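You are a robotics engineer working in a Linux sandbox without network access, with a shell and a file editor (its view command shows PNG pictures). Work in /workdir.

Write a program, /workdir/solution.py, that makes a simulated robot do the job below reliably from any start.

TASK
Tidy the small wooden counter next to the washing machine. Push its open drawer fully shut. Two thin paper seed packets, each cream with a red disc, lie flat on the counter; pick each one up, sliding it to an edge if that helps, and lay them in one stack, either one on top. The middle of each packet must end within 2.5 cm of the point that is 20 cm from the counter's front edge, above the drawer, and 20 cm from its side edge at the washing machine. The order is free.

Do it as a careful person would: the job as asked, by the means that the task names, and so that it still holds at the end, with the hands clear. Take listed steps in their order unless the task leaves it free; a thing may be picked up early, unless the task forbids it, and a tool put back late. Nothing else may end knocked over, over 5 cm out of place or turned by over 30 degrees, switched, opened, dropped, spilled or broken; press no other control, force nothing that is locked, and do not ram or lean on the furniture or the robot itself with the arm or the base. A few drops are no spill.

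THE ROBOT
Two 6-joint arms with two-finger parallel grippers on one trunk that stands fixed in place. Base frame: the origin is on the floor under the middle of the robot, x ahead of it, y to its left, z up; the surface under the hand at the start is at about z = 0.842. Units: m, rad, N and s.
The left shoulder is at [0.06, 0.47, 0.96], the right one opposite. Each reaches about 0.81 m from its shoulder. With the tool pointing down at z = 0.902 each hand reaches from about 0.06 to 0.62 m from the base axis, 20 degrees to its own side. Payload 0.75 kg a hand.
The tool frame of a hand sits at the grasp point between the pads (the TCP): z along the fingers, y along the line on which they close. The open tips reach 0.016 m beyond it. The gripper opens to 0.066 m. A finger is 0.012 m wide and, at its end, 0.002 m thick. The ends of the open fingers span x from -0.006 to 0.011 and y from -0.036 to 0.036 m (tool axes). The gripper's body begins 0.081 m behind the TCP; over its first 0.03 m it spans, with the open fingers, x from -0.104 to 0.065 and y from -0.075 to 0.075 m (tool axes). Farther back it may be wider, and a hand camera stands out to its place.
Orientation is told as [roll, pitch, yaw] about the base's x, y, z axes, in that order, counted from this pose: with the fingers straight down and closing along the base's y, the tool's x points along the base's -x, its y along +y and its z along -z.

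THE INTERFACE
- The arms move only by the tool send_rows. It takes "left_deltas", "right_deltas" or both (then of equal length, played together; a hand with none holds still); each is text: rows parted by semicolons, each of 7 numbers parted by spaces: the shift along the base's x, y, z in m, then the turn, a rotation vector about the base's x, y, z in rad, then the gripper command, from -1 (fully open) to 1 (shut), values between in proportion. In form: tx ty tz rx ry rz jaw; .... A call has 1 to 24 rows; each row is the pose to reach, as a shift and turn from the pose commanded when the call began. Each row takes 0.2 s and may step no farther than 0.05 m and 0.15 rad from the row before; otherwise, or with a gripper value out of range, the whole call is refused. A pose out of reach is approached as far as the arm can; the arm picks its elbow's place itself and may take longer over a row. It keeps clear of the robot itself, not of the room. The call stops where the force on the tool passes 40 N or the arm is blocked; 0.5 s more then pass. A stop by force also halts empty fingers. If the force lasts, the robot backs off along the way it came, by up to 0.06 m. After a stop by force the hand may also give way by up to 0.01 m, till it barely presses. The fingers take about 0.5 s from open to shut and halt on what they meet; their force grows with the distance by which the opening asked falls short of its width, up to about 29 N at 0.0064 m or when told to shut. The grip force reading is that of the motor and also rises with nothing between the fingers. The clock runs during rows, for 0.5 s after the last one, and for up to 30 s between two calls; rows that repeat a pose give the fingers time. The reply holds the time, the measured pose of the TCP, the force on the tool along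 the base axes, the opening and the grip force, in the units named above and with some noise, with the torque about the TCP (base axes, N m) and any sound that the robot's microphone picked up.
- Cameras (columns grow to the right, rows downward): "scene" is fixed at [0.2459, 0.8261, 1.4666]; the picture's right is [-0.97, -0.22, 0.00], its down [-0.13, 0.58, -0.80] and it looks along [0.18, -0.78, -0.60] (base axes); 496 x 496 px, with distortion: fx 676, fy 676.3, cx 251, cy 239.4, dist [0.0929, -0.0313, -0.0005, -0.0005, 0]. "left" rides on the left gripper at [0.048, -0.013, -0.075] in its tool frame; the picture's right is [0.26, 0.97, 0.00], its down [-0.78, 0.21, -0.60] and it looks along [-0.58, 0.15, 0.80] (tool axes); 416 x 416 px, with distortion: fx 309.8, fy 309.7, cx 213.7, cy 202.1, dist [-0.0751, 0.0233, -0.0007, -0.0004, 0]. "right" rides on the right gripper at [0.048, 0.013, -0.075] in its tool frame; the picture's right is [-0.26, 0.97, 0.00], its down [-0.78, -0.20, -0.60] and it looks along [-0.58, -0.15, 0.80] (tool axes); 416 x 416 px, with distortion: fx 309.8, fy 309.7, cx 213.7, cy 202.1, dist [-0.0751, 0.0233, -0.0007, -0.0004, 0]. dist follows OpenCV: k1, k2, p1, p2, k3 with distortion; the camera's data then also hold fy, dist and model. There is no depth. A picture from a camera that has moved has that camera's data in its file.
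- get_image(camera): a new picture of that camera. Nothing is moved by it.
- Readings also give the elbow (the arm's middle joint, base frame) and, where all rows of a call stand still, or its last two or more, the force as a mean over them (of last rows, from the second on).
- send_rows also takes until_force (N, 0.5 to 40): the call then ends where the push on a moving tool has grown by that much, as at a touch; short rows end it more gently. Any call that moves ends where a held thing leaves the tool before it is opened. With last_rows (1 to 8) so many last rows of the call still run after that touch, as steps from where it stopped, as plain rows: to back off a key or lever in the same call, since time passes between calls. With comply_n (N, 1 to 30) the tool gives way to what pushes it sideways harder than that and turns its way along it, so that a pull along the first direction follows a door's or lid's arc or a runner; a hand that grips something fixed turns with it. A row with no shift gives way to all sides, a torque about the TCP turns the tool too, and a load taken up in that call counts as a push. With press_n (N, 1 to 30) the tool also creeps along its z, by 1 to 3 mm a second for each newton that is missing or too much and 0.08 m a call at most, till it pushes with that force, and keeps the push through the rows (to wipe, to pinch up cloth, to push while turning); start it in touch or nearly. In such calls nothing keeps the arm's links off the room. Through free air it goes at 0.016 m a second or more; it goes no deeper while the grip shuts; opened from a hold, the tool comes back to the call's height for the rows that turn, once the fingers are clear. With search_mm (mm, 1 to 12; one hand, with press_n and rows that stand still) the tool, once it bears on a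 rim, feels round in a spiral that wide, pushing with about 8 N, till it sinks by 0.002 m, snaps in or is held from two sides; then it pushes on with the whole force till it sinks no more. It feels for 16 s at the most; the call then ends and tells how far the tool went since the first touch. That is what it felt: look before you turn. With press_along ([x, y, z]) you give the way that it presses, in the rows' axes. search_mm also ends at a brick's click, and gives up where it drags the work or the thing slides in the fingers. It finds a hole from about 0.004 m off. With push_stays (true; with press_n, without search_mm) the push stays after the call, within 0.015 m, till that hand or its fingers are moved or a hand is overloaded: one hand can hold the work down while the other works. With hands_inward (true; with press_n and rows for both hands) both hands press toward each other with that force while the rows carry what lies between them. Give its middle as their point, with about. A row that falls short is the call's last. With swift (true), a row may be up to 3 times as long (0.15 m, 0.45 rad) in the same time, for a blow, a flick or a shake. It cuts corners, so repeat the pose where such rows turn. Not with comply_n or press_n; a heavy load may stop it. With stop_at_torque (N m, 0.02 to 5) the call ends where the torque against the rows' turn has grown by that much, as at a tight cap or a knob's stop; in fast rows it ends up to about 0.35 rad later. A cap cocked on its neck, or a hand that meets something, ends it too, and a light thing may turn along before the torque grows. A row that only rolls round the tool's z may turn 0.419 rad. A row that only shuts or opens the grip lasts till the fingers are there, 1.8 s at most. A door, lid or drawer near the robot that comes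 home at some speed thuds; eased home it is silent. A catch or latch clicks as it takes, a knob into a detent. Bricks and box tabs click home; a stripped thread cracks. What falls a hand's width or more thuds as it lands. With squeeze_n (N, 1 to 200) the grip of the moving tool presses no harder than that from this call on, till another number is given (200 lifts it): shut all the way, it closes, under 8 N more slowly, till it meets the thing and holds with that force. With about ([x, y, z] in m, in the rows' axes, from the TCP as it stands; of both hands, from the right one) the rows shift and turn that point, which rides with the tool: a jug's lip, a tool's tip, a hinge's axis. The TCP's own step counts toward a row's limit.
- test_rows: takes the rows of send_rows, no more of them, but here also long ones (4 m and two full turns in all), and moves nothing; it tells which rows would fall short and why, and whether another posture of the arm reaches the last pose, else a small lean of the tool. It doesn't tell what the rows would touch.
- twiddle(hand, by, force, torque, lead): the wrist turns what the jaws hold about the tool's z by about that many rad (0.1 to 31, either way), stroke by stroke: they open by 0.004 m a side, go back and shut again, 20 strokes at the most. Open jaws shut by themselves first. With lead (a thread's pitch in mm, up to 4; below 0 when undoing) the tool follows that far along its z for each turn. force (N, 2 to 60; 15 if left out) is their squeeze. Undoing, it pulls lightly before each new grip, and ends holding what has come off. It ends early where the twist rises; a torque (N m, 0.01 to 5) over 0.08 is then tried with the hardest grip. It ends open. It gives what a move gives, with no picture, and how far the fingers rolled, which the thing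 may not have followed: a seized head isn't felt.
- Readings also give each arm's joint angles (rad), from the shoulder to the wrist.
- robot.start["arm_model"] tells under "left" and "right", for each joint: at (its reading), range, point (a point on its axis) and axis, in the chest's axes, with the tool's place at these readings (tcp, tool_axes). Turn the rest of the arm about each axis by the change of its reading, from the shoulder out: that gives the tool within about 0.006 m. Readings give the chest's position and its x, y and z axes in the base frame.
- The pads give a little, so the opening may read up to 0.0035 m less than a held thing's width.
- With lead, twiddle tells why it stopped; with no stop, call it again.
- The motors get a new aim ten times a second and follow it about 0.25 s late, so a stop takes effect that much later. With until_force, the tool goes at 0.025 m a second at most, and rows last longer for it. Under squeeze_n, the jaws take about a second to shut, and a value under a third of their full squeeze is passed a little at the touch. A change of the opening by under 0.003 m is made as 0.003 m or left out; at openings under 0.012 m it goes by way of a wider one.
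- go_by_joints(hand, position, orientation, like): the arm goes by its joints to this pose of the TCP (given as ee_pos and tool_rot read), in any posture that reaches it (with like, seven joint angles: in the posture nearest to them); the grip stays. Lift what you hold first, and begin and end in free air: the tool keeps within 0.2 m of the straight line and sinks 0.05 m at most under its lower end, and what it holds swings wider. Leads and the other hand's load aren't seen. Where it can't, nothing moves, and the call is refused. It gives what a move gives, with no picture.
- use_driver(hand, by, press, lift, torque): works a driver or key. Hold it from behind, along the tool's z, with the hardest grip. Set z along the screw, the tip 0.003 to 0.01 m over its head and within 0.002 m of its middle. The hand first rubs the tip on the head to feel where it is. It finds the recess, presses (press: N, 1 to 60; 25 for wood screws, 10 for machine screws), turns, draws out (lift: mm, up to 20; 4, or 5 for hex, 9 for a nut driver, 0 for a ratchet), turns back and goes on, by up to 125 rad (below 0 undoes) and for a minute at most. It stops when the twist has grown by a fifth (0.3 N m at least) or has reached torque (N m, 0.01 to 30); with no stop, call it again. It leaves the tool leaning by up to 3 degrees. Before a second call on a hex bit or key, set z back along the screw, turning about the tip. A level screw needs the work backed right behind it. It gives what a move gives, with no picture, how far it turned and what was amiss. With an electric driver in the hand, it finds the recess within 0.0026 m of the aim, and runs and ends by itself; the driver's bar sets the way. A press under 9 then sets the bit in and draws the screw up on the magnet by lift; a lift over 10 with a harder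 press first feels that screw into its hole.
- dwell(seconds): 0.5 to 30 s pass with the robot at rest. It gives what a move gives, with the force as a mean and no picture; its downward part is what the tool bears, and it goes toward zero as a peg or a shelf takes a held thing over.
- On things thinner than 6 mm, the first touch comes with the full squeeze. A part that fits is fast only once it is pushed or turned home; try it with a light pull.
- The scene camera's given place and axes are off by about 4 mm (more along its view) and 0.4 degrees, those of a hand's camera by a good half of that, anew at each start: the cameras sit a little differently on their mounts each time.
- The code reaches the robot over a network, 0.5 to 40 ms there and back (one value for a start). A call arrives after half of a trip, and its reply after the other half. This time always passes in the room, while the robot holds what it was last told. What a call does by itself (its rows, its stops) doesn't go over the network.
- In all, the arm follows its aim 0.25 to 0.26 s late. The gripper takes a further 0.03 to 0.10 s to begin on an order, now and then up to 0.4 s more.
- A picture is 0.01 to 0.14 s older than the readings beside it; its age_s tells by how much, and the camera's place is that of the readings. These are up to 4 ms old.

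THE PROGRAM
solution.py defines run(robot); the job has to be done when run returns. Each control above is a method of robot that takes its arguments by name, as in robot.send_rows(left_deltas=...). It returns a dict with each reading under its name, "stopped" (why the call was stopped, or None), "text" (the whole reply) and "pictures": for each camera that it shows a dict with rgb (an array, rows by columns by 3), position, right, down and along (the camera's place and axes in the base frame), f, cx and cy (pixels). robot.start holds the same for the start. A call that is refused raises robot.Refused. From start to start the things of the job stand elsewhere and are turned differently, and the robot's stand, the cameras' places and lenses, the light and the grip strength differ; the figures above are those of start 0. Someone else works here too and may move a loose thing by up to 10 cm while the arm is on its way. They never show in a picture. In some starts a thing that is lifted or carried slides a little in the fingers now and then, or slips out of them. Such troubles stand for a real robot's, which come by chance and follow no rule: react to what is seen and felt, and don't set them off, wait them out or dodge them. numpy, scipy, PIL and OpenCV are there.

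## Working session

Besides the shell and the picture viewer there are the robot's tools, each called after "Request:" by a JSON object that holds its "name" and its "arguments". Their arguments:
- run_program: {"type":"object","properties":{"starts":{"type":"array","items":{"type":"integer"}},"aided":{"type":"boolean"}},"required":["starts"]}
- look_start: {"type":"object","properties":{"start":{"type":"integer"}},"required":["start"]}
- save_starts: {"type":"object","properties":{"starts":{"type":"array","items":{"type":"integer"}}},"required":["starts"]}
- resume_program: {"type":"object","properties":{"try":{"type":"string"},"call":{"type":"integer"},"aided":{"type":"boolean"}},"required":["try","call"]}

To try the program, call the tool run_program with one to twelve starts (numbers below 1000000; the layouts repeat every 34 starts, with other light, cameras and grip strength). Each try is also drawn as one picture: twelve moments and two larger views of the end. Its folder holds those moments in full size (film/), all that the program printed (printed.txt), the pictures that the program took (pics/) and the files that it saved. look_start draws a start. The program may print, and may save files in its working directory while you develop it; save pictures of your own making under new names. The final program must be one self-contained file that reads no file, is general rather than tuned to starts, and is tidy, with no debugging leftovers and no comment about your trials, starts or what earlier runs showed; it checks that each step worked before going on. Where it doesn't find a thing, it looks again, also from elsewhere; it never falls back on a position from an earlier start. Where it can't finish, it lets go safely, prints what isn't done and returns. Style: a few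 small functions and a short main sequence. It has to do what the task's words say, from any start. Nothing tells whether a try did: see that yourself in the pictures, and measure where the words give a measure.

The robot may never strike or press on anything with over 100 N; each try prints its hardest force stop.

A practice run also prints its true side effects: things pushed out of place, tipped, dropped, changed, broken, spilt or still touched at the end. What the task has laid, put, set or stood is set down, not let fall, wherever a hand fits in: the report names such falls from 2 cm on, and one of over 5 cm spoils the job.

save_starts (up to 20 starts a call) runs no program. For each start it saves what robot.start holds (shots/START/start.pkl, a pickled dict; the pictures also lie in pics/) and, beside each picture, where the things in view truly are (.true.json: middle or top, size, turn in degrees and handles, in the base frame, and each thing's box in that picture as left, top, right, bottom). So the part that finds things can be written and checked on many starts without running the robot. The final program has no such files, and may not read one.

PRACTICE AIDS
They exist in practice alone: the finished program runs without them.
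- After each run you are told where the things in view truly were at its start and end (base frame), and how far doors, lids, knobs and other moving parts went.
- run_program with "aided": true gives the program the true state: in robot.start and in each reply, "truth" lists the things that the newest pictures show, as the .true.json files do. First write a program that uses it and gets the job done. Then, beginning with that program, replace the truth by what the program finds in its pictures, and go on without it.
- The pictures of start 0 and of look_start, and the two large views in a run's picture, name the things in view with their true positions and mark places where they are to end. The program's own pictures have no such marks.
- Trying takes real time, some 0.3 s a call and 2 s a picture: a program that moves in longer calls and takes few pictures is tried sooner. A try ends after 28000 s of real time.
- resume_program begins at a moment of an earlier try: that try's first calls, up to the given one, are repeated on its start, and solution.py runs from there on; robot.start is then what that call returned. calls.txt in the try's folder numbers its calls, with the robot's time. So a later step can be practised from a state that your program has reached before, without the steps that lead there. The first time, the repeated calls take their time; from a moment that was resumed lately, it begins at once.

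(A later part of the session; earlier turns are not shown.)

View /workdir/runs/041_start900165/film.png

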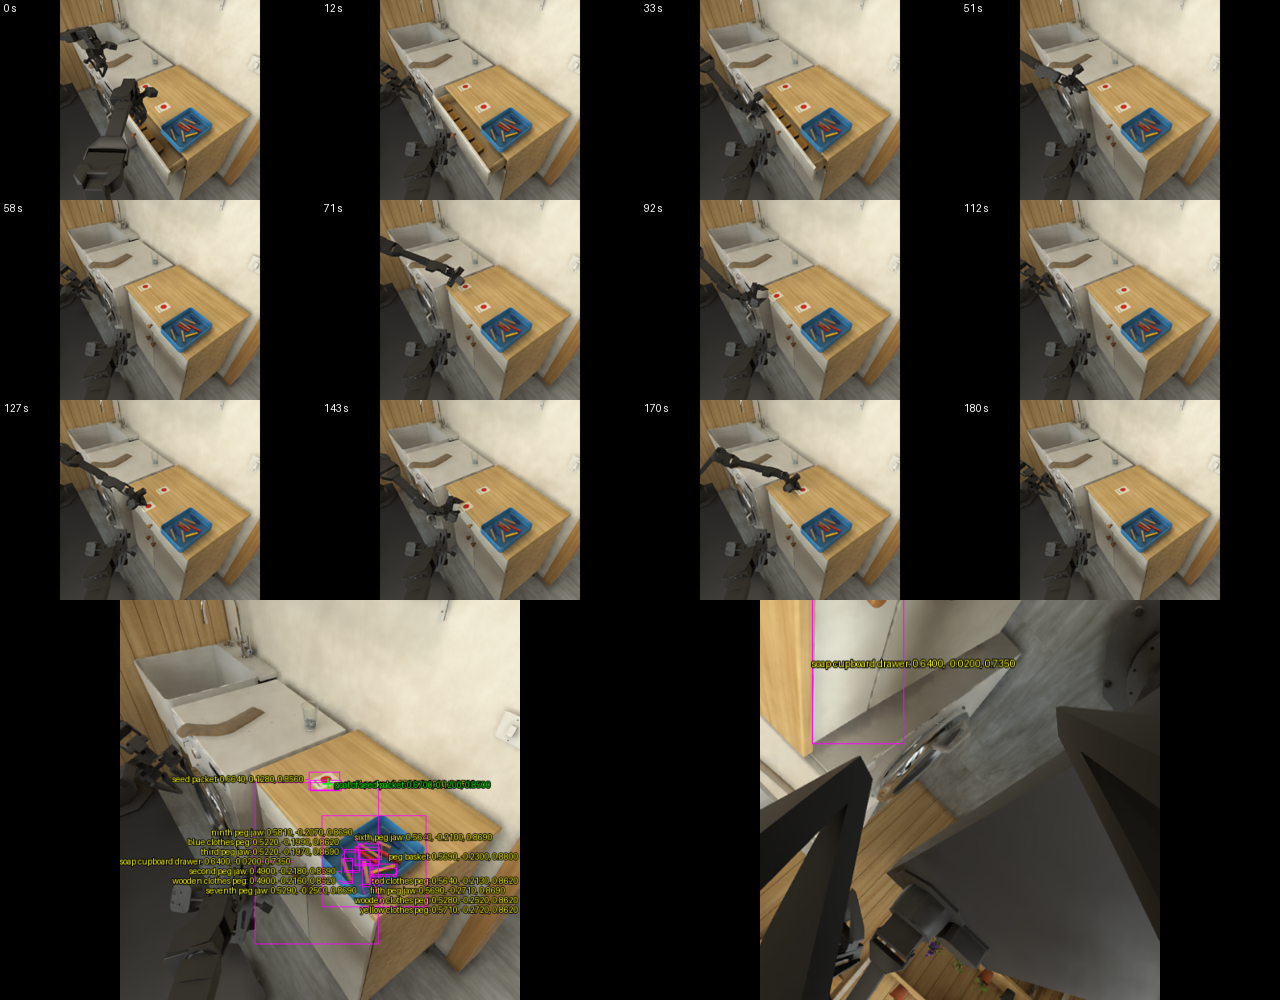

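View /workdir/runs/041_start928119/film.png

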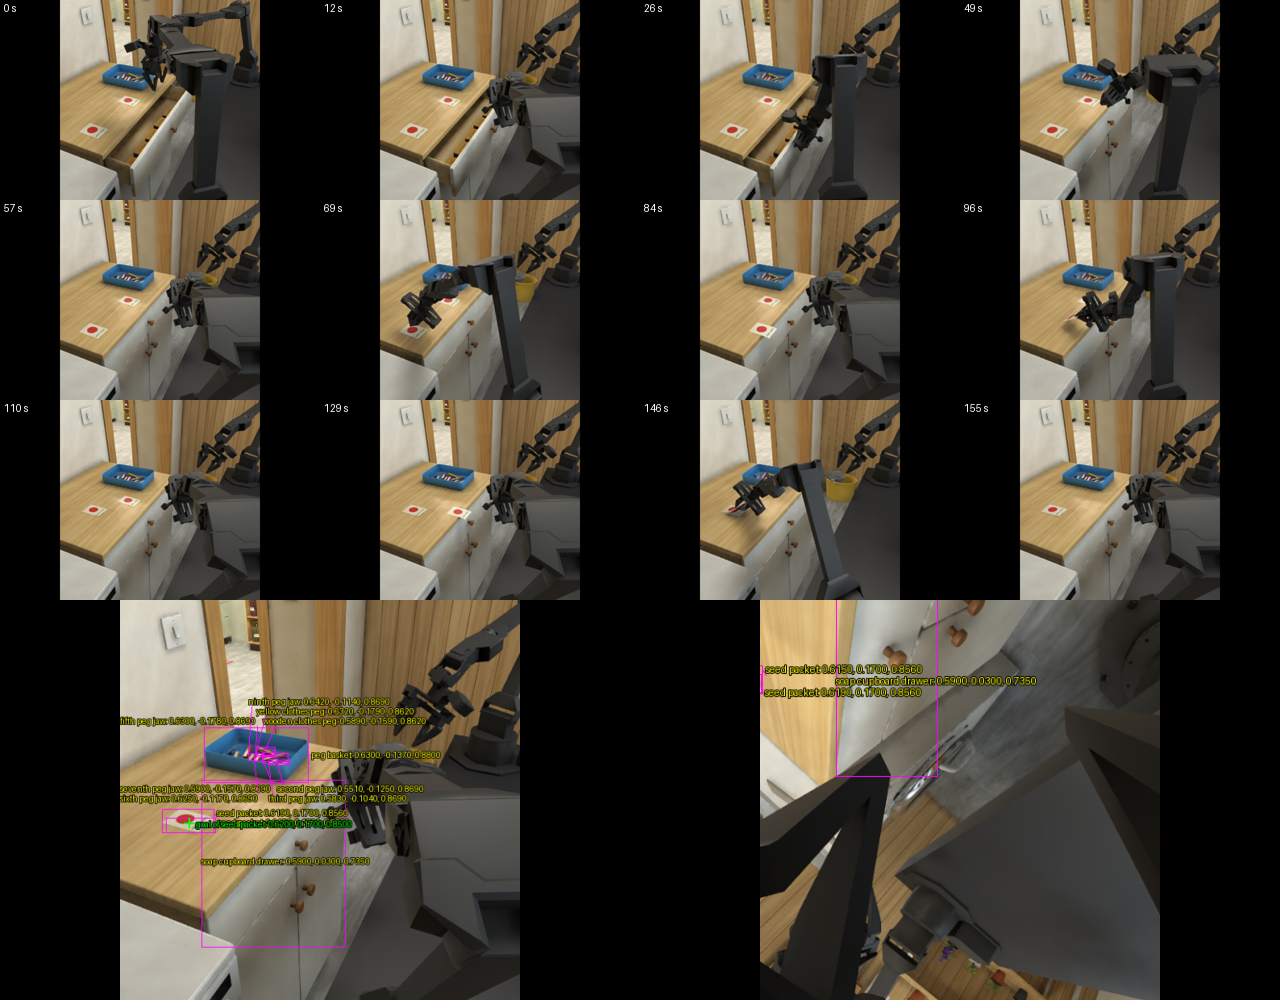

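Request:
{"name": "run_program", "arguments": {"starts": [834939,848916,862893,876870,890847,904824,918801,932778,946755,960732,974709]}}

```text
start 834939: the program ran to its end; ended at 153 s after 80 calls; force stops 1, the hardest at 40 N; side effects: none; picture: runs/042_start834939/film.png
truly, at the start (base frame, m): soap cupboard drawer middle [0.52, 0.03, 0.735], slid to 0.12 (shut 0.0, open 0.336); seed packet middle [0.58, 0.28, 0.856], its own corners [[0.625, 0.249, 0.855], [0.626, 0.309, 0.855], [0.536, 0.311, 0.855], [0.535, 0.251, 0.855]], 100% lying open; folding top top [0.7, 0.03, 0.855], turned -90.0 degrees; seed packet middle [0.57, 0.04, 0.856], its own corners [[0.613, 0.008, 0.855], [0.617, 0.067, 0.855], [0.527, 0.072, 0.855], [0.523, 0.013, 0.855]], 100% lying open; laundry soap bar middle [0.421, 0.183, 0.724], turned -88.0 degrees; laundry soap bar middle [0.421, 0.281, 0.724], turned -88.0 degrees; laundry soap bar middle [0.419, 0.087, 0.724], turned -86.0 degrees; washing machine start button middle [0.384, 0.445, 0.76], slid to -0.0 (shut 0.0, open 0.002); laundry soap bar middle [0.42, -0.105, 0.724], turned -86.0 degrees; laundry soap bar middle [0.421, -0.009, 0.724], turned -94.0 degrees; second peg jaw middle [0.645, -0.168, 0.869], turned to -0.0 degrees (shut 0.0, open 9.0)
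truly, at the end (base frame, m): soap cupboard drawer middle [0.64, 0.03, 0.735], slid to 0.0 (shut 0.0, open 0.336); seed packet middle [0.669, 0.176, 0.856], its own corners [[0.716, 0.148, 0.855], [0.712, 0.208, 0.855], [0.623, 0.204, 0.855], [0.626, 0.144, 0.855]], 100% lying open; folding top top [0.7, 0.03, 0.855], turned -90.0 degrees; seed packet middle [0.664, 0.178, 0.856], its own corners [[0.71, 0.15, 0.856], [0.708, 0.21, 0.855], [0.618, 0.206, 0.855], [0.62, 0.147, 0.855]], 100% lying open; second peg jaw middle [0.645, -0.168, 0.869], turned to -0.0 degrees (shut 0.0, open 9.0)
truly, parts that move: soap cupboard drawer slides from 0 (shut) to 336 (open) mm: 120 at the start, -0 to 120 on the way, 0 at the end; washing machine start button slides from 0 (shut) to 2 (open) mm: -0 at the start, -0 to -0 on the way, -0 at the end; second peg jaw turns from 0 (shut) to 9 (open) degrees: -0 at the start, -0 to -0 on the way, -0 at the end; third peg jaw turns from 0 (shut) to 9 (open) degrees: -0 at the start, -0 to -0 on the way, -0 at the end; soap cupboard left door turns from 0 (shut) to 92 (open) degrees: 0 at the start, 0 to 0 on the way, 0 at the end; sixth peg jaw turns from 0 (shut) to 9 (open) degrees: -0 at the start, -0 to -0 on the way, -0 at the end; ninth peg jaw turns from 0 (shut) to 9 (open) degrees: -0 at the start, -0 to -0 on the way, -0 at the end; fourth peg jaw turns from 0 (shut) to 9 (open) degrees: -0 at the start, -0 to -0 on the way, -0 at the end
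Done: the drawer is shut and the seed packets lie stacked at the goal.

start 848916: the program ran to its end; ended at 157 s after 81 calls; force stops 1, the hardest at 49 N; side effects: none; picture: runs/042_start848916/film.png
truly, at the start (base frame, m): soap cupboard drawer middle [0.47, 0.03, 0.735], slid to 0.12 (shut 0.0, open 0.336); seed packet middle [0.53, 0.28, 0.856], its own corners [[0.575, 0.249, 0.855], [0.576, 0.309, 0.855], [0.486, 0.311, 0.855], [0.485, 0.251, 0.855]], 100% lying open; folding top top [0.65, 0.03, 0.855], turned -90.0 degrees; seed packet middle [0.52, 0.04, 0.856], its own corners [[0.563, 0.008, 0.855], [0.567, 0.067, 0.855], [0.477, 0.072, 0.855], [0.473, 0.013, 0.855]], 100% lying open; second peg jaw middle [0.466, -0.168, 0.869], turned to -0.0 degrees (shut 0.0, open 9.0); wooden clothes peg middle [0.466, -0.166, 0.862], turned -110.0 degrees; laundry soap bar middle [0.371, 0.183, 0.724], turned -88.0 degrees; laundry soap bar middle [0.371, 0.281, 0.724], turned -88.0 degrees; third peg jaw middle [0.498, -0.147, 0.869], turned to -0.0 degrees (shut 0.0, open 9.0); blue clothes peg middle [0.498, -0.149, 0.862], turned 79.0 degrees; laundry soap bar middle [0.369, 0.087, 0.724], turned -86.0 degrees; seventh peg jaw middle [0.505, -0.2, 0.869], turned to -0.0 degrees (shut 0.0, open 9.0); wooden clothes peg middle [0.504, -0.202, 0.862], turned 57.0 degrees; sixth peg jaw middle [0.54, -0.16, 0.869], turned to -0.0 degrees (shut 0.0, open 9.0); red clothes peg middle [0.54, -0.163, 0.862], turned 104.0 degrees; peg basket middle [0.545, -0.18, 0.88], turned -87.0 degrees
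truly, at the end (base frame, m): soap cupboard drawer middle [0.59, 0.03, 0.735], slid to -0.0 (shut 0.0, open 0.336); seed packet middle [0.625, 0.175, 0.856], its own corners [[0.669, 0.144, 0.855], [0.671, 0.204, 0.855], [0.581, 0.207, 0.855], [0.579, 0.147, 0.855]], 100% lying open; folding top top [0.65, 0.03, 0.855], turned -90.0 degrees; seed packet middle [0.619, 0.179, 0.856], its own corners [[0.663, 0.147, 0.856], [0.665, 0.207, 0.855], [0.575, 0.21, 0.855], [0.573, 0.15, 0.855]], 100% lying open; second peg jaw middle [0.466, -0.168, 0.869], turned to -0.0 degrees (shut 0.0, open 9.0); wooden clothes peg middle [0.466, -0.166, 0.862], turned -110.0 degrees; third peg jaw middle [0.498, -0.147, 0.869], turned to -0.0 degrees (shut 0.0, open 9.0); seventh peg jaw middle [0.505, -0.2, 0.869], turned to -0.0 degrees (shut 0.0, open 9.0); blue clothes peg middle [0.498, -0.149, 0.862], turned 79.0 degrees; wooden clothes peg middle [0.504, -0.202, 0.862], turned 57.0 degrees; sixth peg jaw middle [0.54, -0.16, 0.869], turned to -0.0 degrees (shut 0.0, open 9.0); fifth peg jaw middle [0.545, -0.221, 0.869], turned to -0.0 degrees (shut 0.0, open 9.0); red clothes peg middle [0.54, -0.163, 0.862], turned 104.0 degrees; peg basket middle [0.545, -0.18, 0.88], turned -87.0 degrees; yellow clothes peg middle [0.547, -0.222, 0.862], turned 164.0 degrees; ninth peg jaw middle [0.557, -0.157, 0.869], turned to -0.0 degrees (shut 0.0, open 9.0)
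truly, parts that move: soap cupboard drawer slides from 0 (shut) to 336 (open) mm: 120 at the start, -0 to 120 on the way, -0 at the end; second peg jaw turns from 0 (shut) to 9 (open) degrees: -0 at the start, -0 to -0 on the way, -0 at the end; third peg jaw turns from 0 (shut) to 9 (open) degrees: -0 at the start, -0 to -0 on the way, -0 at the end; seventh peg jaw turns from 0 (shut) to 9 (open) degrees: -0 at the start, -0 to -0 on the way, -0 at the end; sixth peg jaw turns from 0 (shut) to 9 (open) degrees: -0 at the start, -0 to -0 on the way, -0 at the end; fifth peg jaw turns from 0 (shut) to 9 (open) degrees: -0 at the start, -0 to -0 on the way, -0 at the end; ninth peg jaw turns from 0 (shut) to 9 (open) degrees: -0 at the start, -0 to -0 on the way, -0 at the end; fourth peg jaw turns from 0 (shut) to 9 (open) degrees: -0 at the start, -0 to -0 on the way, -0 at the end
Done: the drawer is shut and the seed packets lie stacked at the goal.

start 862893: the program ran to its end; ended at 152 s after 79 calls; force stops 1, the hardest at 40 N; side effects: none; picture: runs/042_start862893/film.png
truly, at the start (base frame, m): soap cupboard drawer middle [0.47, -0.02, 0.735], slid to 0.12 (shut 0.0, open 0.336); seed packet middle [0.53, 0.23, 0.856], its own corners [[0.575, 0.199, 0.855], [0.575, 0.259, 0.855], [0.486, 0.261, 0.855], [0.485, 0.201, 0.855]], 100% lying open; folding top top [0.65, -0.02, 0.855], turned -90.0 degrees; seed packet middle [0.52, -0.01, 0.856], its own corners [[0.563, -0.042, 0.855], [0.567, 0.017, 0.855], [0.477, 0.023, 0.855], [0.473, -0.037, 0.855]], 100% lying open; laundry soap bar middle [0.37, -0.155, 0.724], turned -86.0 degrees; second peg jaw middle [0.551, -0.252, 0.869], turned to -0.0 degrees (shut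 0.0, open 9.0); wooden clothes peg middle [0.551, -0.25, 0.862], turned -110.0 degrees; laundry soap bar middle [0.371, -0.059, 0.724], turned -94.0 degrees; third peg jaw middle [0.583, -0.231, 0.869], turned to -0.0 degrees (shut 0.0, open 9.0); blue clothes peg middle [0.583, -0.233, 0.862], turned 79.0 degrees; laundry soap bar middle [0.371, 0.231, 0.724], turned -88.0 degrees; laundry soap bar middle [0.371, 0.133, 0.724], turned -87.0 degrees; seventh peg jaw middle [0.59, -0.284, 0.869], turned to -0.0 degrees (shut 0.0, open 9.0); wooden clothes peg middle [0.589, -0.286, 0.862], turned 57.0 degrees; laundry soap bar middle [0.369, 0.037, 0.724], turned -86.0 degrees; washing machine start button middle [0.334, 0.395, 0.76], slid to -0.0 (shut 0.0, open 0.002)
truly, at the end (base frame, m): soap cupboard drawer middle [0.59, -0.02, 0.735], slid to -0.0 (shut 0.0, open 0.336); seed packet middle [0.622, 0.124, 0.856], its own corners [[0.668, 0.095, 0.855], [0.666, 0.155, 0.855], [0.576, 0.152, 0.855], [0.578, 0.092, 0.855]], 100% lying open; folding top top [0.65, -0.02, 0.855], turned -90.0 degrees; seed packet middle [0.615, 0.122, 0.856], its own corners [[0.66, 0.093, 0.855], [0.66, 0.153, 0.856], [0.57, 0.152, 0.855], [0.57, 0.092, 0.855]], 100% lying open; washing machine start button middle [0.334, 0.395, 0.76], slid to -0.0 (shut 0.0, open 0.002); second peg jaw middle [0.551, -0.252, 0.869], turned to -0.0 degrees (shut 0.0, open 9.0); wooden clothes peg middle [0.551, -0.25, 0.862], turned -110.0 degrees; third peg jaw middle [0.583, -0.231, 0.869], turned to -0.0 degrees (shut 0.0, open 9.0); blue clothes peg middle [0.583, -0.233, 0.862], turned 79.0 degrees; seventh peg jaw middle [0.59, -0.284, 0.869], turned to -0.0 degrees (shut 0.0, open 9.0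); wooden clothes peg middle [0.589, -0.286, 0.862], turned 57.0 degrees; sixth peg jaw middle [0.625, -0.244, 0.869], turned to -0.0 degrees (shut 0.0, open 9.0); red clothes peg middle [0.625, -0.246, 0.862], turned 104.0 degrees; peg basket middle [0.63, -0.264, 0.88], turned -87.0 degrees; fifth peg jaw middle [0.63, -0.305, 0.869], turned to -0.0 degrees (shut 0.0, open 9.0); ninth peg jaw middle [0.642, -0.241, 0.869], turned to -0.0 degrees (shut 0.0, open 9.0)
truly, parts that move: soap cupboard drawer slides from 0 (shut) to 336 (open) mm: 120 at the start, -0 to 120 on the way, -0 at the end; second peg jaw turns from 0 (shut) to 9 (open) degrees: -0 at the start, -0 to -0 on the way, -0 at the end; third peg jaw turns from 0 (shut) to 9 (open) degrees: -0 at the start, -0 to -0 on the way, -0 at the end; seventh peg jaw turns from 0 (shut) to 9 (open) degrees: -0 at the start, -0 to -0 on the way, -0 at the end; washing machine start button slides from 0 (shut) to 2 (open) mm: -0 at the start, -0 to -0 on the way, -0 at the end; sixth peg jaw turns from 0 (shut) to 9 (open) degrees: -0 at the start, -0 to -0 on the way, -0 at the end; ninth peg jaw turns from 0 (shut) to 9 (open) degrees: -0 at the start, -0 to -0 on the way, -0 at the end; fifth peg jaw turns from 0 (shut) to 9 (open) degrees: -0 at the start, -0 to -0 on the way, -0 at the end
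Done: the drawer is shut and the seed packets lie stacked at the goal.

start 876870: the program ran to its end; ended at 158 s after 81 calls; force stops 1, the hardest at 40 N; side effects: none; picture: runs/042_start876870/film.png
truly, at the start (base frame, m): soap cupboard drawer middle [0.47, -0.02, 0.735], slid to 0.12 (shut 0.0, open 0.336); seed packet middle [0.53, 0.23, 0.856], its own corners [[0.575, 0.199, 0.855], [0.576, 0.259, 0.855], [0.486, 0.261, 0.855], [0.485, 0.201, 0.855]], 100% lying open; folding top top [0.65, -0.02, 0.855], turned -90.0 degrees; seed packet middle [0.52, -0.01, 0.856], its own corners [[0.563, -0.042, 0.855], [0.567, 0.017, 0.855], [0.477, 0.022, 0.855], [0.473, -0.037, 0.855]], 100% lying open; laundry soap bar middle [0.371, 0.133, 0.724], turned -88.0 degrees; laundry soap bar middle [0.371, 0.231, 0.724], turned -88.0 degrees; laundry soap bar middle [0.369, 0.037, 0.724], turned -86.0 degrees; laundry soap bar middle [0.371, -0.059, 0.724], turned -94.0 degrees; washing machine start button middle [0.334, 0.395, 0.76], slid to -0.0 (shut 0.0, open 0.002); laundry soap bar middle [0.37, -0.155, 0.724], turned -86.0 degrees
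truly, at the end (base frame, m): soap cupboard drawer middle [0.59, -0.02, 0.735], slid to -0.0 (shut 0.0, open 0.336); seed packet middle [0.627, 0.126, 0.856], its own corners [[0.67, 0.093, 0.855], [0.674, 0.153, 0.855], [0.584, 0.159, 0.855], [0.58, 0.099, 0.855]], 100% lying open; folding top top [0.65, -0.02, 0.855], turned -90.0 degrees; seed packet middle [0.621, 0.132, 0.856], its own corners [[0.665, 0.101, 0.856], [0.667, 0.16, 0.855], [0.577, 0.163, 0.855], [0.575, 0.103, 0.855]], 100% lying open
truly, parts that move: soap cupboard drawer slides from 0 (shut) to 336 (open) mm: 120 at the start, -0 to 120 on the way, -0 at the end; washing machine start button slides from 0 (shut) to 2 (open) mm: -0 at the start, -0 to -0 on the way, -0 at the end; third peg jaw turns from 0 (shut) to 9 (open) degrees: -0 at the start, -0 to -0 on the way, -0 at the end; second peg jaw turns from 0 (shut) to 9 (open) degrees: -0 at the start, -0 to -0 on the way, -0 at the end; sixth peg jaw turns from 0 (shut) to 9 (open) degrees: -0 at the start, -0 to -0 on the way, -0 at the end; ninth peg jaw turns from 0 (shut) to 9 (open) degrees: -0 at the start, -0 to -0 on the way, -0 at the end; seventh peg jaw turns from 0 (shut) to 9 (open) degrees: -0 at the start, -0 to -0 on the way, -0 at the end
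Done: the drawer is shut and the seed packets lie stacked at the goal.

start 890847: the program ran to its end; ended at 145 s after 74 calls; force stops 1, the hardest at 40 N; side effects: none; picture: runs/042_start890847/film.png
truly, at the start (base frame, m): soap cupboard drawer middle [0.47, -0.02, 0.735], slid to 0.12 (shut 0.0, open 0.336); seed packet middle [0.53, 0.23, 0.856], its own corners [[0.575, 0.199, 0.855], [0.575, 0.259, 0.855], [0.486, 0.261, 0.855], [0.485, 0.201, 0.855]], 100% lying open; folding top top [0.65, -0.02, 0.855], turned -90.0 degrees; seed packet middle [0.52, -0.01, 0.856], its own corners [[0.563, -0.042, 0.855], [0.567, 0.017, 0.855], [0.477, 0.023, 0.855], [0.473, -0.037, 0.855]], 100% lying open; laundry soap bar middle [0.37, -0.155, 0.724], turned -86.0 degrees; laundry soap bar middle [0.371, -0.059, 0.724], turned -94.0 degrees; laundry soap bar middle [0.371, 0.133, 0.724], turned -87.0 degrees; laundry soap bar middle [0.371, 0.231, 0.724], turned -88.0 degrees; laundry soap bar middle [0.369, 0.037, 0.724], turned -86.0 degrees; washing machine start button middle [0.334, 0.395, 0.76], slid to -0.0 (shut 0.0, open 0.002)
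truly, at the end (base frame, m): soap cupboard drawer middle [0.59, -0.02, 0.735], slid to -0.0 (shut 0.0, open 0.336); seed packet middle [0.62, 0.125, 0.856], its own corners [[0.668, 0.099, 0.855], [0.662, 0.159, 0.855], [0.573, 0.151, 0.855], [0.578, 0.091, 0.855]], 100% lying open; folding top top [0.65, -0.02, 0.855], turned -90.0 degrees; seed packet middle [0.621, 0.123, 0.856], its own corners [[0.667, 0.095, 0.855], [0.665, 0.155, 0.855], [0.575, 0.15, 0.855], [0.578, 0.09, 0.855]], 100% lying open; second peg jaw middle [0.656, -0.218, 0.869], turned to -0.0 degrees (shut 0.0, open 9.0); wooden clothes peg middle [0.656, -0.216, 0.862], turned -110.0 degrees
truly, parts that move: soap cupboard drawer slides from 0 (shut) to 336 (open) mm: 120 at the start, -0 to 120 on the way, -0 at the end; washing machine start button slides from 0 (shut) to 2 (open) mm: -0 at the start, -0 to -0 on the way, -0 at the end; second peg jaw turns from 0 (shut) to 9 (open) degrees: -0 at the start, -0 to -0 on the way, -0 at the end; washing machine power button slides from 0 (shut) to 2 (open) mm: -0 at the start, -0 to -0 on the way, -0 at the end; third peg jaw turns from 0 (shut) to 9 (open) degrees: -0 at the start, -0 to -0 on the way, -0 at the end; sixth peg jaw turns from 0 (shut) to 9 (open) degrees: -0 at the start, -0 to -0 on the way, -0 at the end; ninth peg jaw turns from 0 (shut) to 9 (open) degrees: -0 at the start, -0 to -0 on the way, -0 at the end; seventh peg jaw turns from 0 (shut) to 9 (open) degrees: -0 at the start, -0 to -0 on the way, -0 at the end
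Done: the drawer is shut and the seed packets lie stacked at the goal.

start 904824: the program ran to its end; ended at 150 s after 76 calls; force stops 1, the hardest at 46 N; side effects: none; picture: runs/042_start904824/film.png
truly, at the start (base frame, m): soap cupboard drawer middle [0.47, -0.02, 0.735], slid to 0.12 (shut 0.0, open 0.336); seed packet middle [0.53, 0.23, 0.856], its own corners [[0.575, 0.199, 0.855], [0.576, 0.259, 0.855], [0.486, 0.261, 0.855], [0.485, 0.201, 0.855]], 100% lying open; folding top top [0.65, -0.02, 0.855], turned -90.0 degrees; seed packet middle [0.52, -0.01, 0.856], its own corners [[0.563, -0.042, 0.855], [0.567, 0.017, 0.855], [0.477, 0.022, 0.855], [0.473, -0.037, 0.855]], 100% lying open; laundry soap bar middle [0.371, 0.133, 0.724], turned -88.0 degrees; laundry soap bar middle [0.371, 0.231, 0.724], turned -88.0 degrees; laundry soap bar middle [0.369, 0.037, 0.724], turned -86.0 degrees; laundry soap bar middle [0.371, -0.059, 0.724], turned -94.0 degrees; laundry soap bar middle [0.37, -0.155, 0.724], turned -86.0 degrees; washing machine start button middle [0.334, 0.395, 0.76], slid to -0.0 (shut 0.0, open 0.002); second peg jaw middle [0.61, -0.218, 0.869], turned to -0.0 degrees (shut 0.0, open 9.0); third peg jaw middle [0.642, -0.197, 0.869], turned to -0.0 degrees (shut 0.0, open 9.0); blue clothes peg middle [0.642, -0.199, 0.862], turned 79.0 degrees
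truly, at the end (base frame, m): soap cupboard drawer middle [0.59, -0.02, 0.735], slid to -0.0 (shut 0.0, open 0.336); seed packet middle [0.622, 0.124, 0.856], its own corners [[0.666, 0.092, 0.855], [0.668, 0.152, 0.855], [0.578, 0.156, 0.855], [0.576, 0.096, 0.855]], 100% lying open; folding top top [0.65, -0.02, 0.855], turned -90.0 degrees; seed packet middle [0.616, 0.127, 0.856], its own corners [[0.661, 0.097, 0.856], [0.661, 0.157, 0.855], [0.571, 0.158, 0.855], [0.571, 0.098, 0.855]], 100% lying open; washing machine start button middle [0.334, 0.395, 0.76], slid to -0.0 (shut 0.0, open 0.002); second peg jaw middle [0.61, -0.218, 0.869], turned to -0.0 degrees (shut 0.0, open 9.0); washing machine power button middle [0.334, 0.5, 0.76], slid to -0.0 (shut 0.0, open 0.002); third peg jaw middle [0.642, -0.197, 0.869], turned to -0.0 degrees (shut 0.0, open 9.0); seventh peg jaw middle [0.649, -0.25, 0.869], turned to -0.0 degrees (shut 0.0, open 9.0); wooden clothes peg middle [0.648, -0.252, 0.862], turned 57.0 degrees
truly, parts that move: soap cupboard drawer slides from 0 (shut) to 336 (open) mm: 120 at the start, -0 to 120 on the way, -0 at the end; washing machine start button slides from 0 (shut) to 2 (open) mm: -0 at the start, -0 to -0 on the way, -0 at the end; second peg jaw turns from 0 (shut) to 9 (open) degrees: -0 at the start, -0 to -0 on the way, -0 at the end; third peg jaw turns from 0 (shut) to 9 (open) degrees: -0 at the start, -0 to -0 on the way, -0 at the end; seventh peg jaw turns from 0 (shut) to 9 (open) degrees: -0 at the start, -0 to -0 on the way, -0 at the end; washing machine power button slides from 0 (shut) to 2 (open) mm: -0 at the start, -0 to -0 on the way, -0 at the end; soap cupboard left door turns from 0 (shut) to 92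 (open) degrees: 0 at the start, 0 to 0 on the way, 0 at the end; sixth peg jaw turns from 0 (shut) to 9 (open) degrees: -0 at the start, -0 to -0 on the way, -0 at the end
Done: the drawer is shut and the seed packets lie stacked at the goal.

start 918801: the program ran to its end; ended at 154 s after 81 calls; force stops 1, the hardest at 40 N; side effects: none; picture: runs/042_start918801/film.png
truly, at the start (base frame, m): soap cupboard drawer middle [0.47, -0.02, 0.735], slid to 0.12 (shut 0.0, open 0.336); seed packet middle [0.53, 0.23, 0.856], its own corners [[0.575, 0.199, 0.855], [0.575, 0.259, 0.855], [0.486, 0.261, 0.855], [0.485, 0.201, 0.855]], 100% lying open; folding top top [0.65, -0.02, 0.855], turned -90.0 degrees; seed packet middle [0.52, -0.01, 0.856], its own corners [[0.563, -0.042, 0.855], [0.567, 0.017, 0.855], [0.477, 0.023, 0.855], [0.473, -0.037, 0.855]], 100% lying open; second peg jaw middle [0.433, -0.218, 0.869], turned to -0.0 degrees (shut 0.0, open 9.0); wooden clothes peg middle [0.433, -0.216, 0.862], turned -110.0 degrees; third peg jaw middle [0.465, -0.197, 0.869], turned to -0.0 degrees (shut 0.0, open 9.0); blue clothes peg middle [0.465, -0.199, 0.862], turned 79.0 degrees; seventh peg jaw middle [0.472, -0.25, 0.869], turned to -0.0 degrees (shut 0.0, open 9.0); sixth peg jaw middle [0.507, -0.21, 0.869], turned to -0.0 degrees (shut 0.0, open 9.0); wooden clothes peg middle [0.471, -0.252, 0.862], turned 57.0 degrees; red clothes peg middle [0.507, -0.212, 0.862], turned 104.0 degrees; ninth peg jaw middle [0.524, -0.207, 0.869], turned to -0.0 degrees (shut 0.0, open 9.0); peg basket middle [0.512, -0.23, 0.88], turned -87.0 degrees; wooden clothes peg middle [0.524, -0.205, 0.862], turned -77.0 degrees;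 fifth peg jaw middle [0.512, -0.271, 0.869], turned to -0.0 degrees (shut 0.0, open 9.0)
truly, at the end (base frame, m): soap cupboard drawer middle [0.59, -0.02, 0.735], slid to -0.0 (shut 0.0, open 0.336); seed packet middle [0.624, 0.127, 0.856], its own corners [[0.671, 0.101, 0.855], [0.666, 0.161, 0.855], [0.576, 0.153, 0.855], [0.581, 0.093, 0.855]], 100% lying open; folding top top [0.65, -0.02, 0.855], turned -90.0 degrees; seed packet middle [0.617, 0.124, 0.856], its own corners [[0.665, 0.098, 0.855], [0.66, 0.157, 0.856], [0.57, 0.15, 0.855], [0.575, 0.09, 0.855]], 100% lying open; second peg jaw middle [0.433, -0.218, 0.869], turned to -0.0 degrees (shut 0.0, open 9.0); third peg jaw middle [0.465, -0.197, 0.869], turned to -0.0 degrees (shut 0.0, open 9.0); seventh peg jaw middle [0.472, -0.25, 0.869], turned to -0.0 degrees (shut 0.0, open 9.0); wooden clothes peg middle [0.471, -0.252, 0.862], turned 57.0 degrees; sixth peg jaw middle [0.507, -0.21, 0.869], turned to -0.0 degrees (shut 0.0, open 9.0); peg basket middle [0.512, -0.23, 0.88], turned -87.0 degrees; fifth peg jaw middle [0.512, -0.271, 0.869], turned to -0.0 degrees (shut 0.0, open 9.0); yellow clothes peg middle [0.514, -0.272, 0.862], turned 164.0 degrees; ninth peg jaw middle [0.524, -0.207, 0.869], turned to -0.0 degrees (shut 0.0, open 9.0); first peg jaw middle [0.557, -0.247, 0.869], turned to -0.0 degrees (shut 0.0, open 9.0); red clothes peg middle [0.558, -0.249, 0.862], turned 109.0 degrees; fourth peg jaw middle [0.567, -0.201, 0.869], turned to -0.0 degrees (shut 0.0, open 9.0)
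truly, parts that move: soap cupboard drawer slides from 0 (shut) to 336 (open) mm: 120 at the start, -0 to 120 on the way, -0 at the end; second peg jaw turns from 0 (shut) to 9 (open) degrees: -0 at the start, -0 to -0 on the way, -0 at the end; third peg jaw turns from 0 (shut) to 9 (open) degrees: -0 at the start, -0 to -0 on the way, -0 at the end; seventh peg jaw turns from 0 (shut) to 9 (open) degrees: -0 at the start, -0 to -0 on the way, -0 at the end; sixth peg jaw turns from 0 (shut) to 9 (open) degrees: -0 at the start, -0 to -0 on the way, -0 at the end; ninth peg jaw turns from 0 (shut) to 9 (open) degrees: -0 at the start, -0 to -0 on the way, -0 at the end; fifth peg jaw turns from 0 (shut) to 9 (open) degrees: -0 at the start, -0 to -0 on the way, -0 at the end; washing machine start button slides from 0 (shut) to 2 (open) mm: -0 at the start, -0 to -0 on the way, -0 at the end
Done: the drawer is shut and the seed packets lie stacked at the goal.

start 932778: the program ran to its end; ended at 178 s after 95 calls; force stops 1, the hardest at 57 N; side effects: none; picture: runs/042_start932778/film.png
truly, at the start (base frame, m): soap cupboard drawer middle [0.52, 0.03, 0.735], slid to 0.12 (shut 0.0, open 0.336); seed packet middle [0.58, 0.28, 0.856], its own corners [[0.625, 0.249, 0.855], [0.625, 0.309, 0.855], [0.536, 0.311, 0.855], [0.535, 0.251, 0.855]], 100% lying open; folding top top [0.7, 0.03, 0.855], turned -90.0 degrees; seed packet middle [0.57, 0.04, 0.856], its own corners [[0.613, 0.008, 0.855], [0.617, 0.067, 0.855], [0.527, 0.073, 0.855], [0.523, 0.013, 0.855]], 100% lying open; laundry soap bar middle [0.42, -0.105, 0.724], turned -86.0 degrees; laundry soap bar middle [0.421, -0.009, 0.724], turned -94.0 degrees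; laundry soap bar middle [0.419, 0.087, 0.724], turned -86.0 degrees; second peg jaw middle [0.694, -0.168, 0.869], turned to -0.0 degrees (shut 0.0, open 9.0); laundry soap bar middle [0.421, 0.183, 0.724], turned -87.0 degrees; third peg jaw middle [0.726, -0.147, 0.869], turned to -0.0 degrees (shut 0.0, open 9.0); blue clothes peg middle [0.726, -0.149, 0.862], turned 79.0 degrees; laundry soap bar middle [0.421, 0.281, 0.724], turned -88.0 degrees; seventh peg jaw middle [0.733, -0.2, 0.869], turned to -0.0 degrees (shut 0.0, open 9.0); wooden clothes peg middle [0.732, -0.202, 0.862], turned 57.0 degrees
truly, at the end (base frame, m): soap cupboard drawer middle [0.64, 0.03, 0.735], slid to 0.0 (shut 0.0, open 0.336); seed packet middle [0.667, 0.17, 0.856], its own corners [[0.71, 0.137, 0.855], [0.713, 0.197, 0.855], [0.624, 0.202, 0.855], [0.62, 0.142, 0.855]], 100% lying open; folding top top [0.7, 0.03, 0.855], turned -90.0 degrees; seed packet middle [0.661, 0.176, 0.856], its own corners [[0.706, 0.145, 0.856], [0.707, 0.205, 0.855], [0.617, 0.207, 0.855], [0.616, 0.147, 0.855]], 100% lying open; washing machine start button middle [0.384, 0.445, 0.76], slid to -0.0 (shut 0.0, open 0.002)
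truly, parts that move: soap cupboard drawer slides from 0 (shut) to 336 (open) mm: 120 at the start, -0 to 120 on the way, 0 at the end; second peg jaw turns from 0 (shut) to 9 (open) degrees: -0 at the start, -0 to -0 on the way, -0 at the end; third peg jaw turns from 0 (shut) to 9 (open) degrees: -0 at the start, -0 to -0 on the way, -0 at the end; seventh peg jaw turns from 0 (shut) to 9 (open) degrees: -0 at the start, -0 to -0 on the way, -0 at the end; washing machine start button slides from 0 (shut) to 2 (open) mm: -0 at the start, -0 to -0 on the way, -0 at the end; washing machine power button slides from 0 (shut) to 2 (open) mm: -0 at the start, -0 to -0 on the way, -0 at the end; soap cupboard left door turns from 0 (shut) to 92 (open) degrees: 0 at the start, 0 to 0 on the way, 0 at the end; sixth peg jaw turns from 0 (shut) to 9 (open) degrees: -0 at the start, -0 to -0 on the way, -0 at the end
Done: the drawer is shut and the seed packets lie stacked at the goal.

start 946755: the program ran to its end; ended at 151 s after 77 calls; force stops 1, the hardest at 40 N; side effects: none; picture: runs/042_start946755/film.png
truly, at the start (base frame, m): soap cupboard drawer middle [0.52, 0.03, 0.735], slid to 0.12 (shut 0.0, open 0.336); seed packet middle [0.58, 0.28, 0.856], its own corners [[0.625, 0.249, 0.855], [0.626, 0.309, 0.855], [0.536, 0.311, 0.855], [0.535, 0.251, 0.855]], 100% lying open; folding top top [0.7, 0.03, 0.855], turned -90.0 degrees; seed packet middle [0.57, 0.04, 0.856], its own corners [[0.613, 0.008, 0.855], [0.617, 0.067, 0.855], [0.527, 0.072, 0.855], [0.523, 0.013, 0.855]], 100% lying open; second peg jaw middle [0.601, -0.064, 0.869], turned to -0.0 degrees (shut 0.0, open 9.0); laundry soap bar middle [0.421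, -0.009, 0.724], turned -94.0 degrees; laundry soap bar middle [0.42, -0.105, 0.724], turned -86.0 degrees; laundry soap bar middle [0.421, 0.183, 0.724], turned -88.0 degrees; laundry soap bar middle [0.419, 0.087, 0.724], turned -86.0 degrees; third peg jaw middle [0.633, -0.043, 0.869], turned to -0.0 degrees (shut 0.0, open 9.0); laundry soap bar middle [0.421, 0.281, 0.724], turned -88.0 degrees; blue clothes peg middle [0.633, -0.045, 0.862], turned 79.0 degrees; seventh peg jaw middle [0.64, -0.096, 0.869], turned to -0.0 degrees (shut 0.0, open 9.0); wooden clothes peg middle [0.639, -0.098, 0.862], turned 57.0 degrees; washing machine start button middle [0.384, 0.445, 0.76], slid to -0.0 (shut 0.0, open 0.002); sixth peg jaw middle [0.675, -0.056, 0.869], turned to -0.0 degrees (shut 0.0, open 9.0)
truly, at the end (base frame, m): soap cupboard drawer middle [0.64, 0.03, 0.735], slid to 0.0 (shut 0.0, open 0.336); seed packet middle [0.671, 0.172, 0.856], its own corners [[0.718, 0.146, 0.855], [0.713, 0.206, 0.855], [0.623, 0.198, 0.855], [0.628, 0.138, 0.855]], 100% lying open; folding top top [0.7, 0.03, 0.855], turned -90.0 degrees; seed packet middle [0.671, 0.173, 0.856], its own corners [[0.717, 0.146, 0.855], [0.714, 0.206, 0.855], [0.624, 0.201, 0.855], [0.627, 0.141, 0.856]], 100% lying open; washing machine start button middle [0.384, 0.445, 0.76], slid to -0.0 (shut 0.0, open 0.002); second peg jaw middle [0.601, -0.064, 0.869], turned to -0.0 degrees (shut 0.0, open 9.0); wooden clothes peg middle [0.601, -0.062, 0.862], turned -110.0 degrees; seventh peg jaw middle [0.64, -0.096, 0.869], turned to -0.0 degrees (shut 0.0, open 9.0); wooden clothes peg middle [0.639, -0.098, 0.862], turned 57.0 degrees; third peg jaw middle [0.633, -0.043, 0.869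], turned to -0.0 degrees (shut 0.0, open 9.0)
truly, parts that move: soap cupboard drawer slides from 0 (shut) to 336 (open) mm: 120 at the start, -0 to 120 on the way, 0 at the end; second peg jaw turns from 0 (shut) to 9 (open) degrees: -0 at the start, -0 to -0 on the way, -0 at the end; third peg jaw turns from 0 (shut) to 9 (open) degrees: -0 at the start, -0 to -0 on the way, -0 at the end; seventh peg jaw turns from 0 (shut) to 9 (open) degrees: -0 at the start, -0 to -0 on the way, -0 at the end; washing machine start button slides from 0 (shut) to 2 (open) mm: -0 at the start, -0 to -0 on the way, -0 at the end; sixth peg jaw turns from 0 (shut) to 9 (open) degrees: -0 at the start, -0 to -0 on the way, -0 at the end; washing machine power button slides from 0 (shut) to 2 (open) mm: -0 at the start, -0 to -0 on the way, -0 at the end; ninth peg jaw turns from 0 (shut) to 9 (open) degrees: -0 at the start, -0 to -0 on the way, -0 at the end
Done: the drawer is shut and the seed packets lie stacked at the goal.

start 960732: the program ran to its end; ended at 158 s after 83 calls; force stops 1, the hardest at 40 N; side effects: none; picture: runs/042_start960732/film.png
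truly, at the start (base frame, m): soap cupboard drawer middle [0.47, -0.02, 0.735], slid to 0.12 (shut 0.0, open 0.336); seed packet middle [0.53, 0.23, 0.856], its own corners [[0.575, 0.199, 0.855], [0.576, 0.259, 0.855], [0.486, 0.261, 0.855], [0.485, 0.201, 0.855]], 100% lying open; folding top top [0.65, -0.02, 0.855], turned -90.0 degrees; seed packet middle [0.52, -0.01, 0.856], its own corners [[0.563, -0.042, 0.855], [0.567, 0.017, 0.855], [0.477, 0.022, 0.855], [0.473, -0.037, 0.855]], 100% lying open; second peg jaw middle [0.439, -0.218, 0.869], turned to -0.0 degrees (shut 0.0, open 9.0); wooden clothes peg middle [0.439, -0.216, 0.862], turned -110.0 degrees; third peg jaw middle [0.471, -0.197, 0.869], turned to -0.0 degrees (shut 0.0, open 9.0); blue clothes peg middle [0.471, -0.199, 0.862], turned 79.0 degrees; seventh peg jaw middle [0.478, -0.25, 0.869], turned to -0.0 degrees (shut 0.0, open 9.0); sixth peg jaw middle [0.513, -0.21, 0.869], turned to -0.0 degrees (shut 0.0, open 9.0); wooden clothes peg middle [0.477, -0.252, 0.862], turned 57.0 degrees; red clothes peg middle [0.513, -0.213, 0.862], turned 104.0 degrees; ninth peg jaw middle [0.53, -0.207, 0.869], turned to -0.0 degrees (shut 0.0, open 9.0); peg basket middle [0.518, -0.23, 0.88], turned -87.0 degrees; wooden clothes peg middle [0.53, -0.205, 0.862], turned -77.0 degrees; fifth peg jaw middle [0.518, -0.271, 0.869], turned to -0.0 degrees (shut 0.0, open 9.0)
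truly, at the end (base frame, m): soap cupboard drawer middle [0.59, -0.02, 0.735], slid to -0.0 (shut 0.0, open 0.336); seed packet middle [0.622, 0.124, 0.856], its own corners [[0.665, 0.092, 0.855], [0.669, 0.152, 0.855], [0.579, 0.157, 0.855], [0.576, 0.097, 0.855]], 100% lying open; folding top top [0.65, -0.02, 0.855], turned -90.0 degrees; seed packet middle [0.619, 0.124, 0.856], its own corners [[0.664, 0.094, 0.856], [0.664, 0.153, 0.856], [0.574, 0.154, 0.855], [0.574, 0.094, 0.855]], 100% lying open; second peg jaw middle [0.439, -0.218, 0.869], turned to -0.0 degrees (shut 0.0, open 9.0); wooden clothes peg middle [0.439, -0.216, 0.862], turned -110.0 degrees; third peg jaw middle [0.471, -0.197, 0.869], turned to -0.0 degrees (shut 0.0, open 9.0); blue clothes peg middle [0.471, -0.199, 0.862], turned 79.0 degrees; seventh peg jaw middle [0.478, -0.25, 0.869], turned to -0.0 degrees (shut 0.0, open 9.0); wooden clothes peg middle [0.477, -0.252, 0.862], turned 57.0 degrees; sixth peg jaw middle [0.513, -0.21, 0.869], turned to -0.0 degrees (shut 0.0, open 9.0); red clothes peg middle [0.513, -0.213, 0.862], turned 104.0 degrees; peg basket middle [0.518, -0.23, 0.88], turned -87.0 degrees; fifth peg jaw middle [0.518, -0.271, 0.869], turned to -0.0 degrees (shut 0.0, open 9.0); yellow clothes peg middle [0.52, -0.272, 0.862], turned 164.0 degrees; ninth peg jaw middle [0.53, -0.207, 0.869], turned to -0.0 degrees (shut 0.0, open 9.0)
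truly, parts that move: soap cupboard drawer slides from 0 (shut) to 336 (open) mm: 120 at the start, -0 to 120 on the way, -0 at the end; second peg jaw turns from 0 (shut) to 9 (open) degrees: -0 at the start, -0 to -0 on the way, -0 at the end; third peg jaw turns from 0 (shut) to 9 (open) degrees: -0 at the start, -0 to -0 on the way, -0 at the end; seventh peg jaw turns from 0 (shut) to 9 (open) degrees: -0 at the start, -0 to -0 on the way, -0 at the end; sixth peg jaw turns from 0 (shut) to 9 (open) degrees: -0 at the start, -0 to -0 on the way, -0 at the end; ninth peg jaw turns from 0 (shut) to 9 (open) degrees: -0 at the start, -0 to -0 on the way, -0 at the end; fifth peg jaw turns from 0 (shut) to 9 (open) degrees: -0 at the start, -0 to -0 on the way, -0 at the end; washing machine start button slides from 0 (shut) to 2 (open) mm: -0 at the start, -0 to -0 on the way, -0 at the end
Done: the drawer is shut and the seed packets lie stacked at the goal.

start 974709: the program ran to its end; ended at 161 s after 86 calls; force stops 1, the hardest at 40 N; side effects: none; picture: runs/042_start974709/film.png
truly, at the start (base frame, m): soap cupboard drawer middle [0.47, -0.02, 0.735], slid to 0.12 (shut 0.0, open 0.336); seed packet middle [0.53, 0.23, 0.856], its own corners [[0.575, 0.199, 0.855], [0.575, 0.259, 0.855], [0.486, 0.261, 0.855], [0.485, 0.201, 0.855]], 100% lying open; folding top top [0.65, -0.02, 0.855], turned -90.0 degrees; seed packet middle [0.52, -0.01, 0.856], its own corners [[0.563, -0.042, 0.855], [0.567, 0.017, 0.855], [0.477, 0.023, 0.855], [0.473, -0.037, 0.855]], 100% lying open; laundry soap bar middle [0.371, 0.231, 0.724], turned -88.0 degrees; laundry soap bar middle [0.371, 0.133, 0.724], turned -87.0 degrees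; laundry soap bar middle [0.37, -0.155, 0.724], turned -86.0 degrees; laundry soap bar middle [0.371, -0.059, 0.724], turned -94.0 degrees; washing machine start button middle [0.334, 0.395, 0.76], slid to -0.0 (shut 0.0, open 0.002); laundry soap bar middle [0.369, 0.037, 0.724], turned -86.0 degrees; second peg jaw middle [0.684, -0.218, 0.869], turned to -0.0 degrees (shut 0.0, open 9.0); washing machine power button middle [0.334, 0.5, 0.76], slid to -0.0 (shut 0.0, open 0.002); third peg jaw middle [0.716, -0.197, 0.869], turned to -0.0 degrees (shut 0.0, open 9.0); blue clothes peg middle [0.716, -0.199, 0.862], turned 79.0 degrees; seventh peg jaw middle [0.723, -0.25, 0.869], turned to -0.0 degrees (shut 0.0, open 9.0); wooden clothes peg middle [0.722, -0.252, 0.862], turned 57.0 degrees
truly, at the end (base frame, m): soap cupboard drawer middle [0.59, -0.02, 0.735], slid to -0.0 (shut 0.0, open 0.336); seed packet middle [0.618, 0.118, 0.856], its own corners [[0.665, 0.091, 0.855], [0.661, 0.15, 0.855], [0.572, 0.146, 0.855], [0.575, 0.086, 0.855]], 100% lying open; folding top top [0.65, -0.02, 0.855], turned -90.0 degrees; seed packet middle [0.62, 0.116, 0.856], its own corners [[0.666, 0.087, 0.855], [0.665, 0.147, 0.855], [0.575, 0.145, 0.856], [0.576, 0.085, 0.855]], 100% lying open; washing machine power button middle [0.334, 0.5, 0.76], slid to -0.0 (shut 0.0, open 0.002)
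truly, parts that move: soap cupboard drawer slides from 0 (shut) to 336 (open) mm: 120 at the start, -0 to 120 on the way, -0 at the end; washing machine start button slides from 0 (shut) to 2 (open) mm: -0 at the start, -0 to -0 on the way, -0 at the end; second peg jaw turns from 0 (shut) to 9 (open) degrees: -0 at the start, -0 to -0 on the way, -0 at the end; washing machine power button slides from 0 (shut) to 2 (open) mm: -0 at the start, -0 to -0 on the way, -0 at the end; third peg jaw turns from 0 (shut) to 9 (open) degrees: -0 at the start, -0 to -0 on the way, -0 at the end; seventh peg jaw turns from 0 (shut) to 9 (open) degrees: -0 at the start, -0 to -0 on the way, -0 at the end; soap cupboard left door turns from 0 (shut) to 92 (open) degrees: 0 at the start, 0 to 0 on the way, 0 at the end; sixth peg jaw turns from 0 (shut) to 9 (open) degrees: -0 at the start, -0 to -0 on the way, -0 at the end
Done: the drawer is shut and the seed packets lie stacked at the goal.
```

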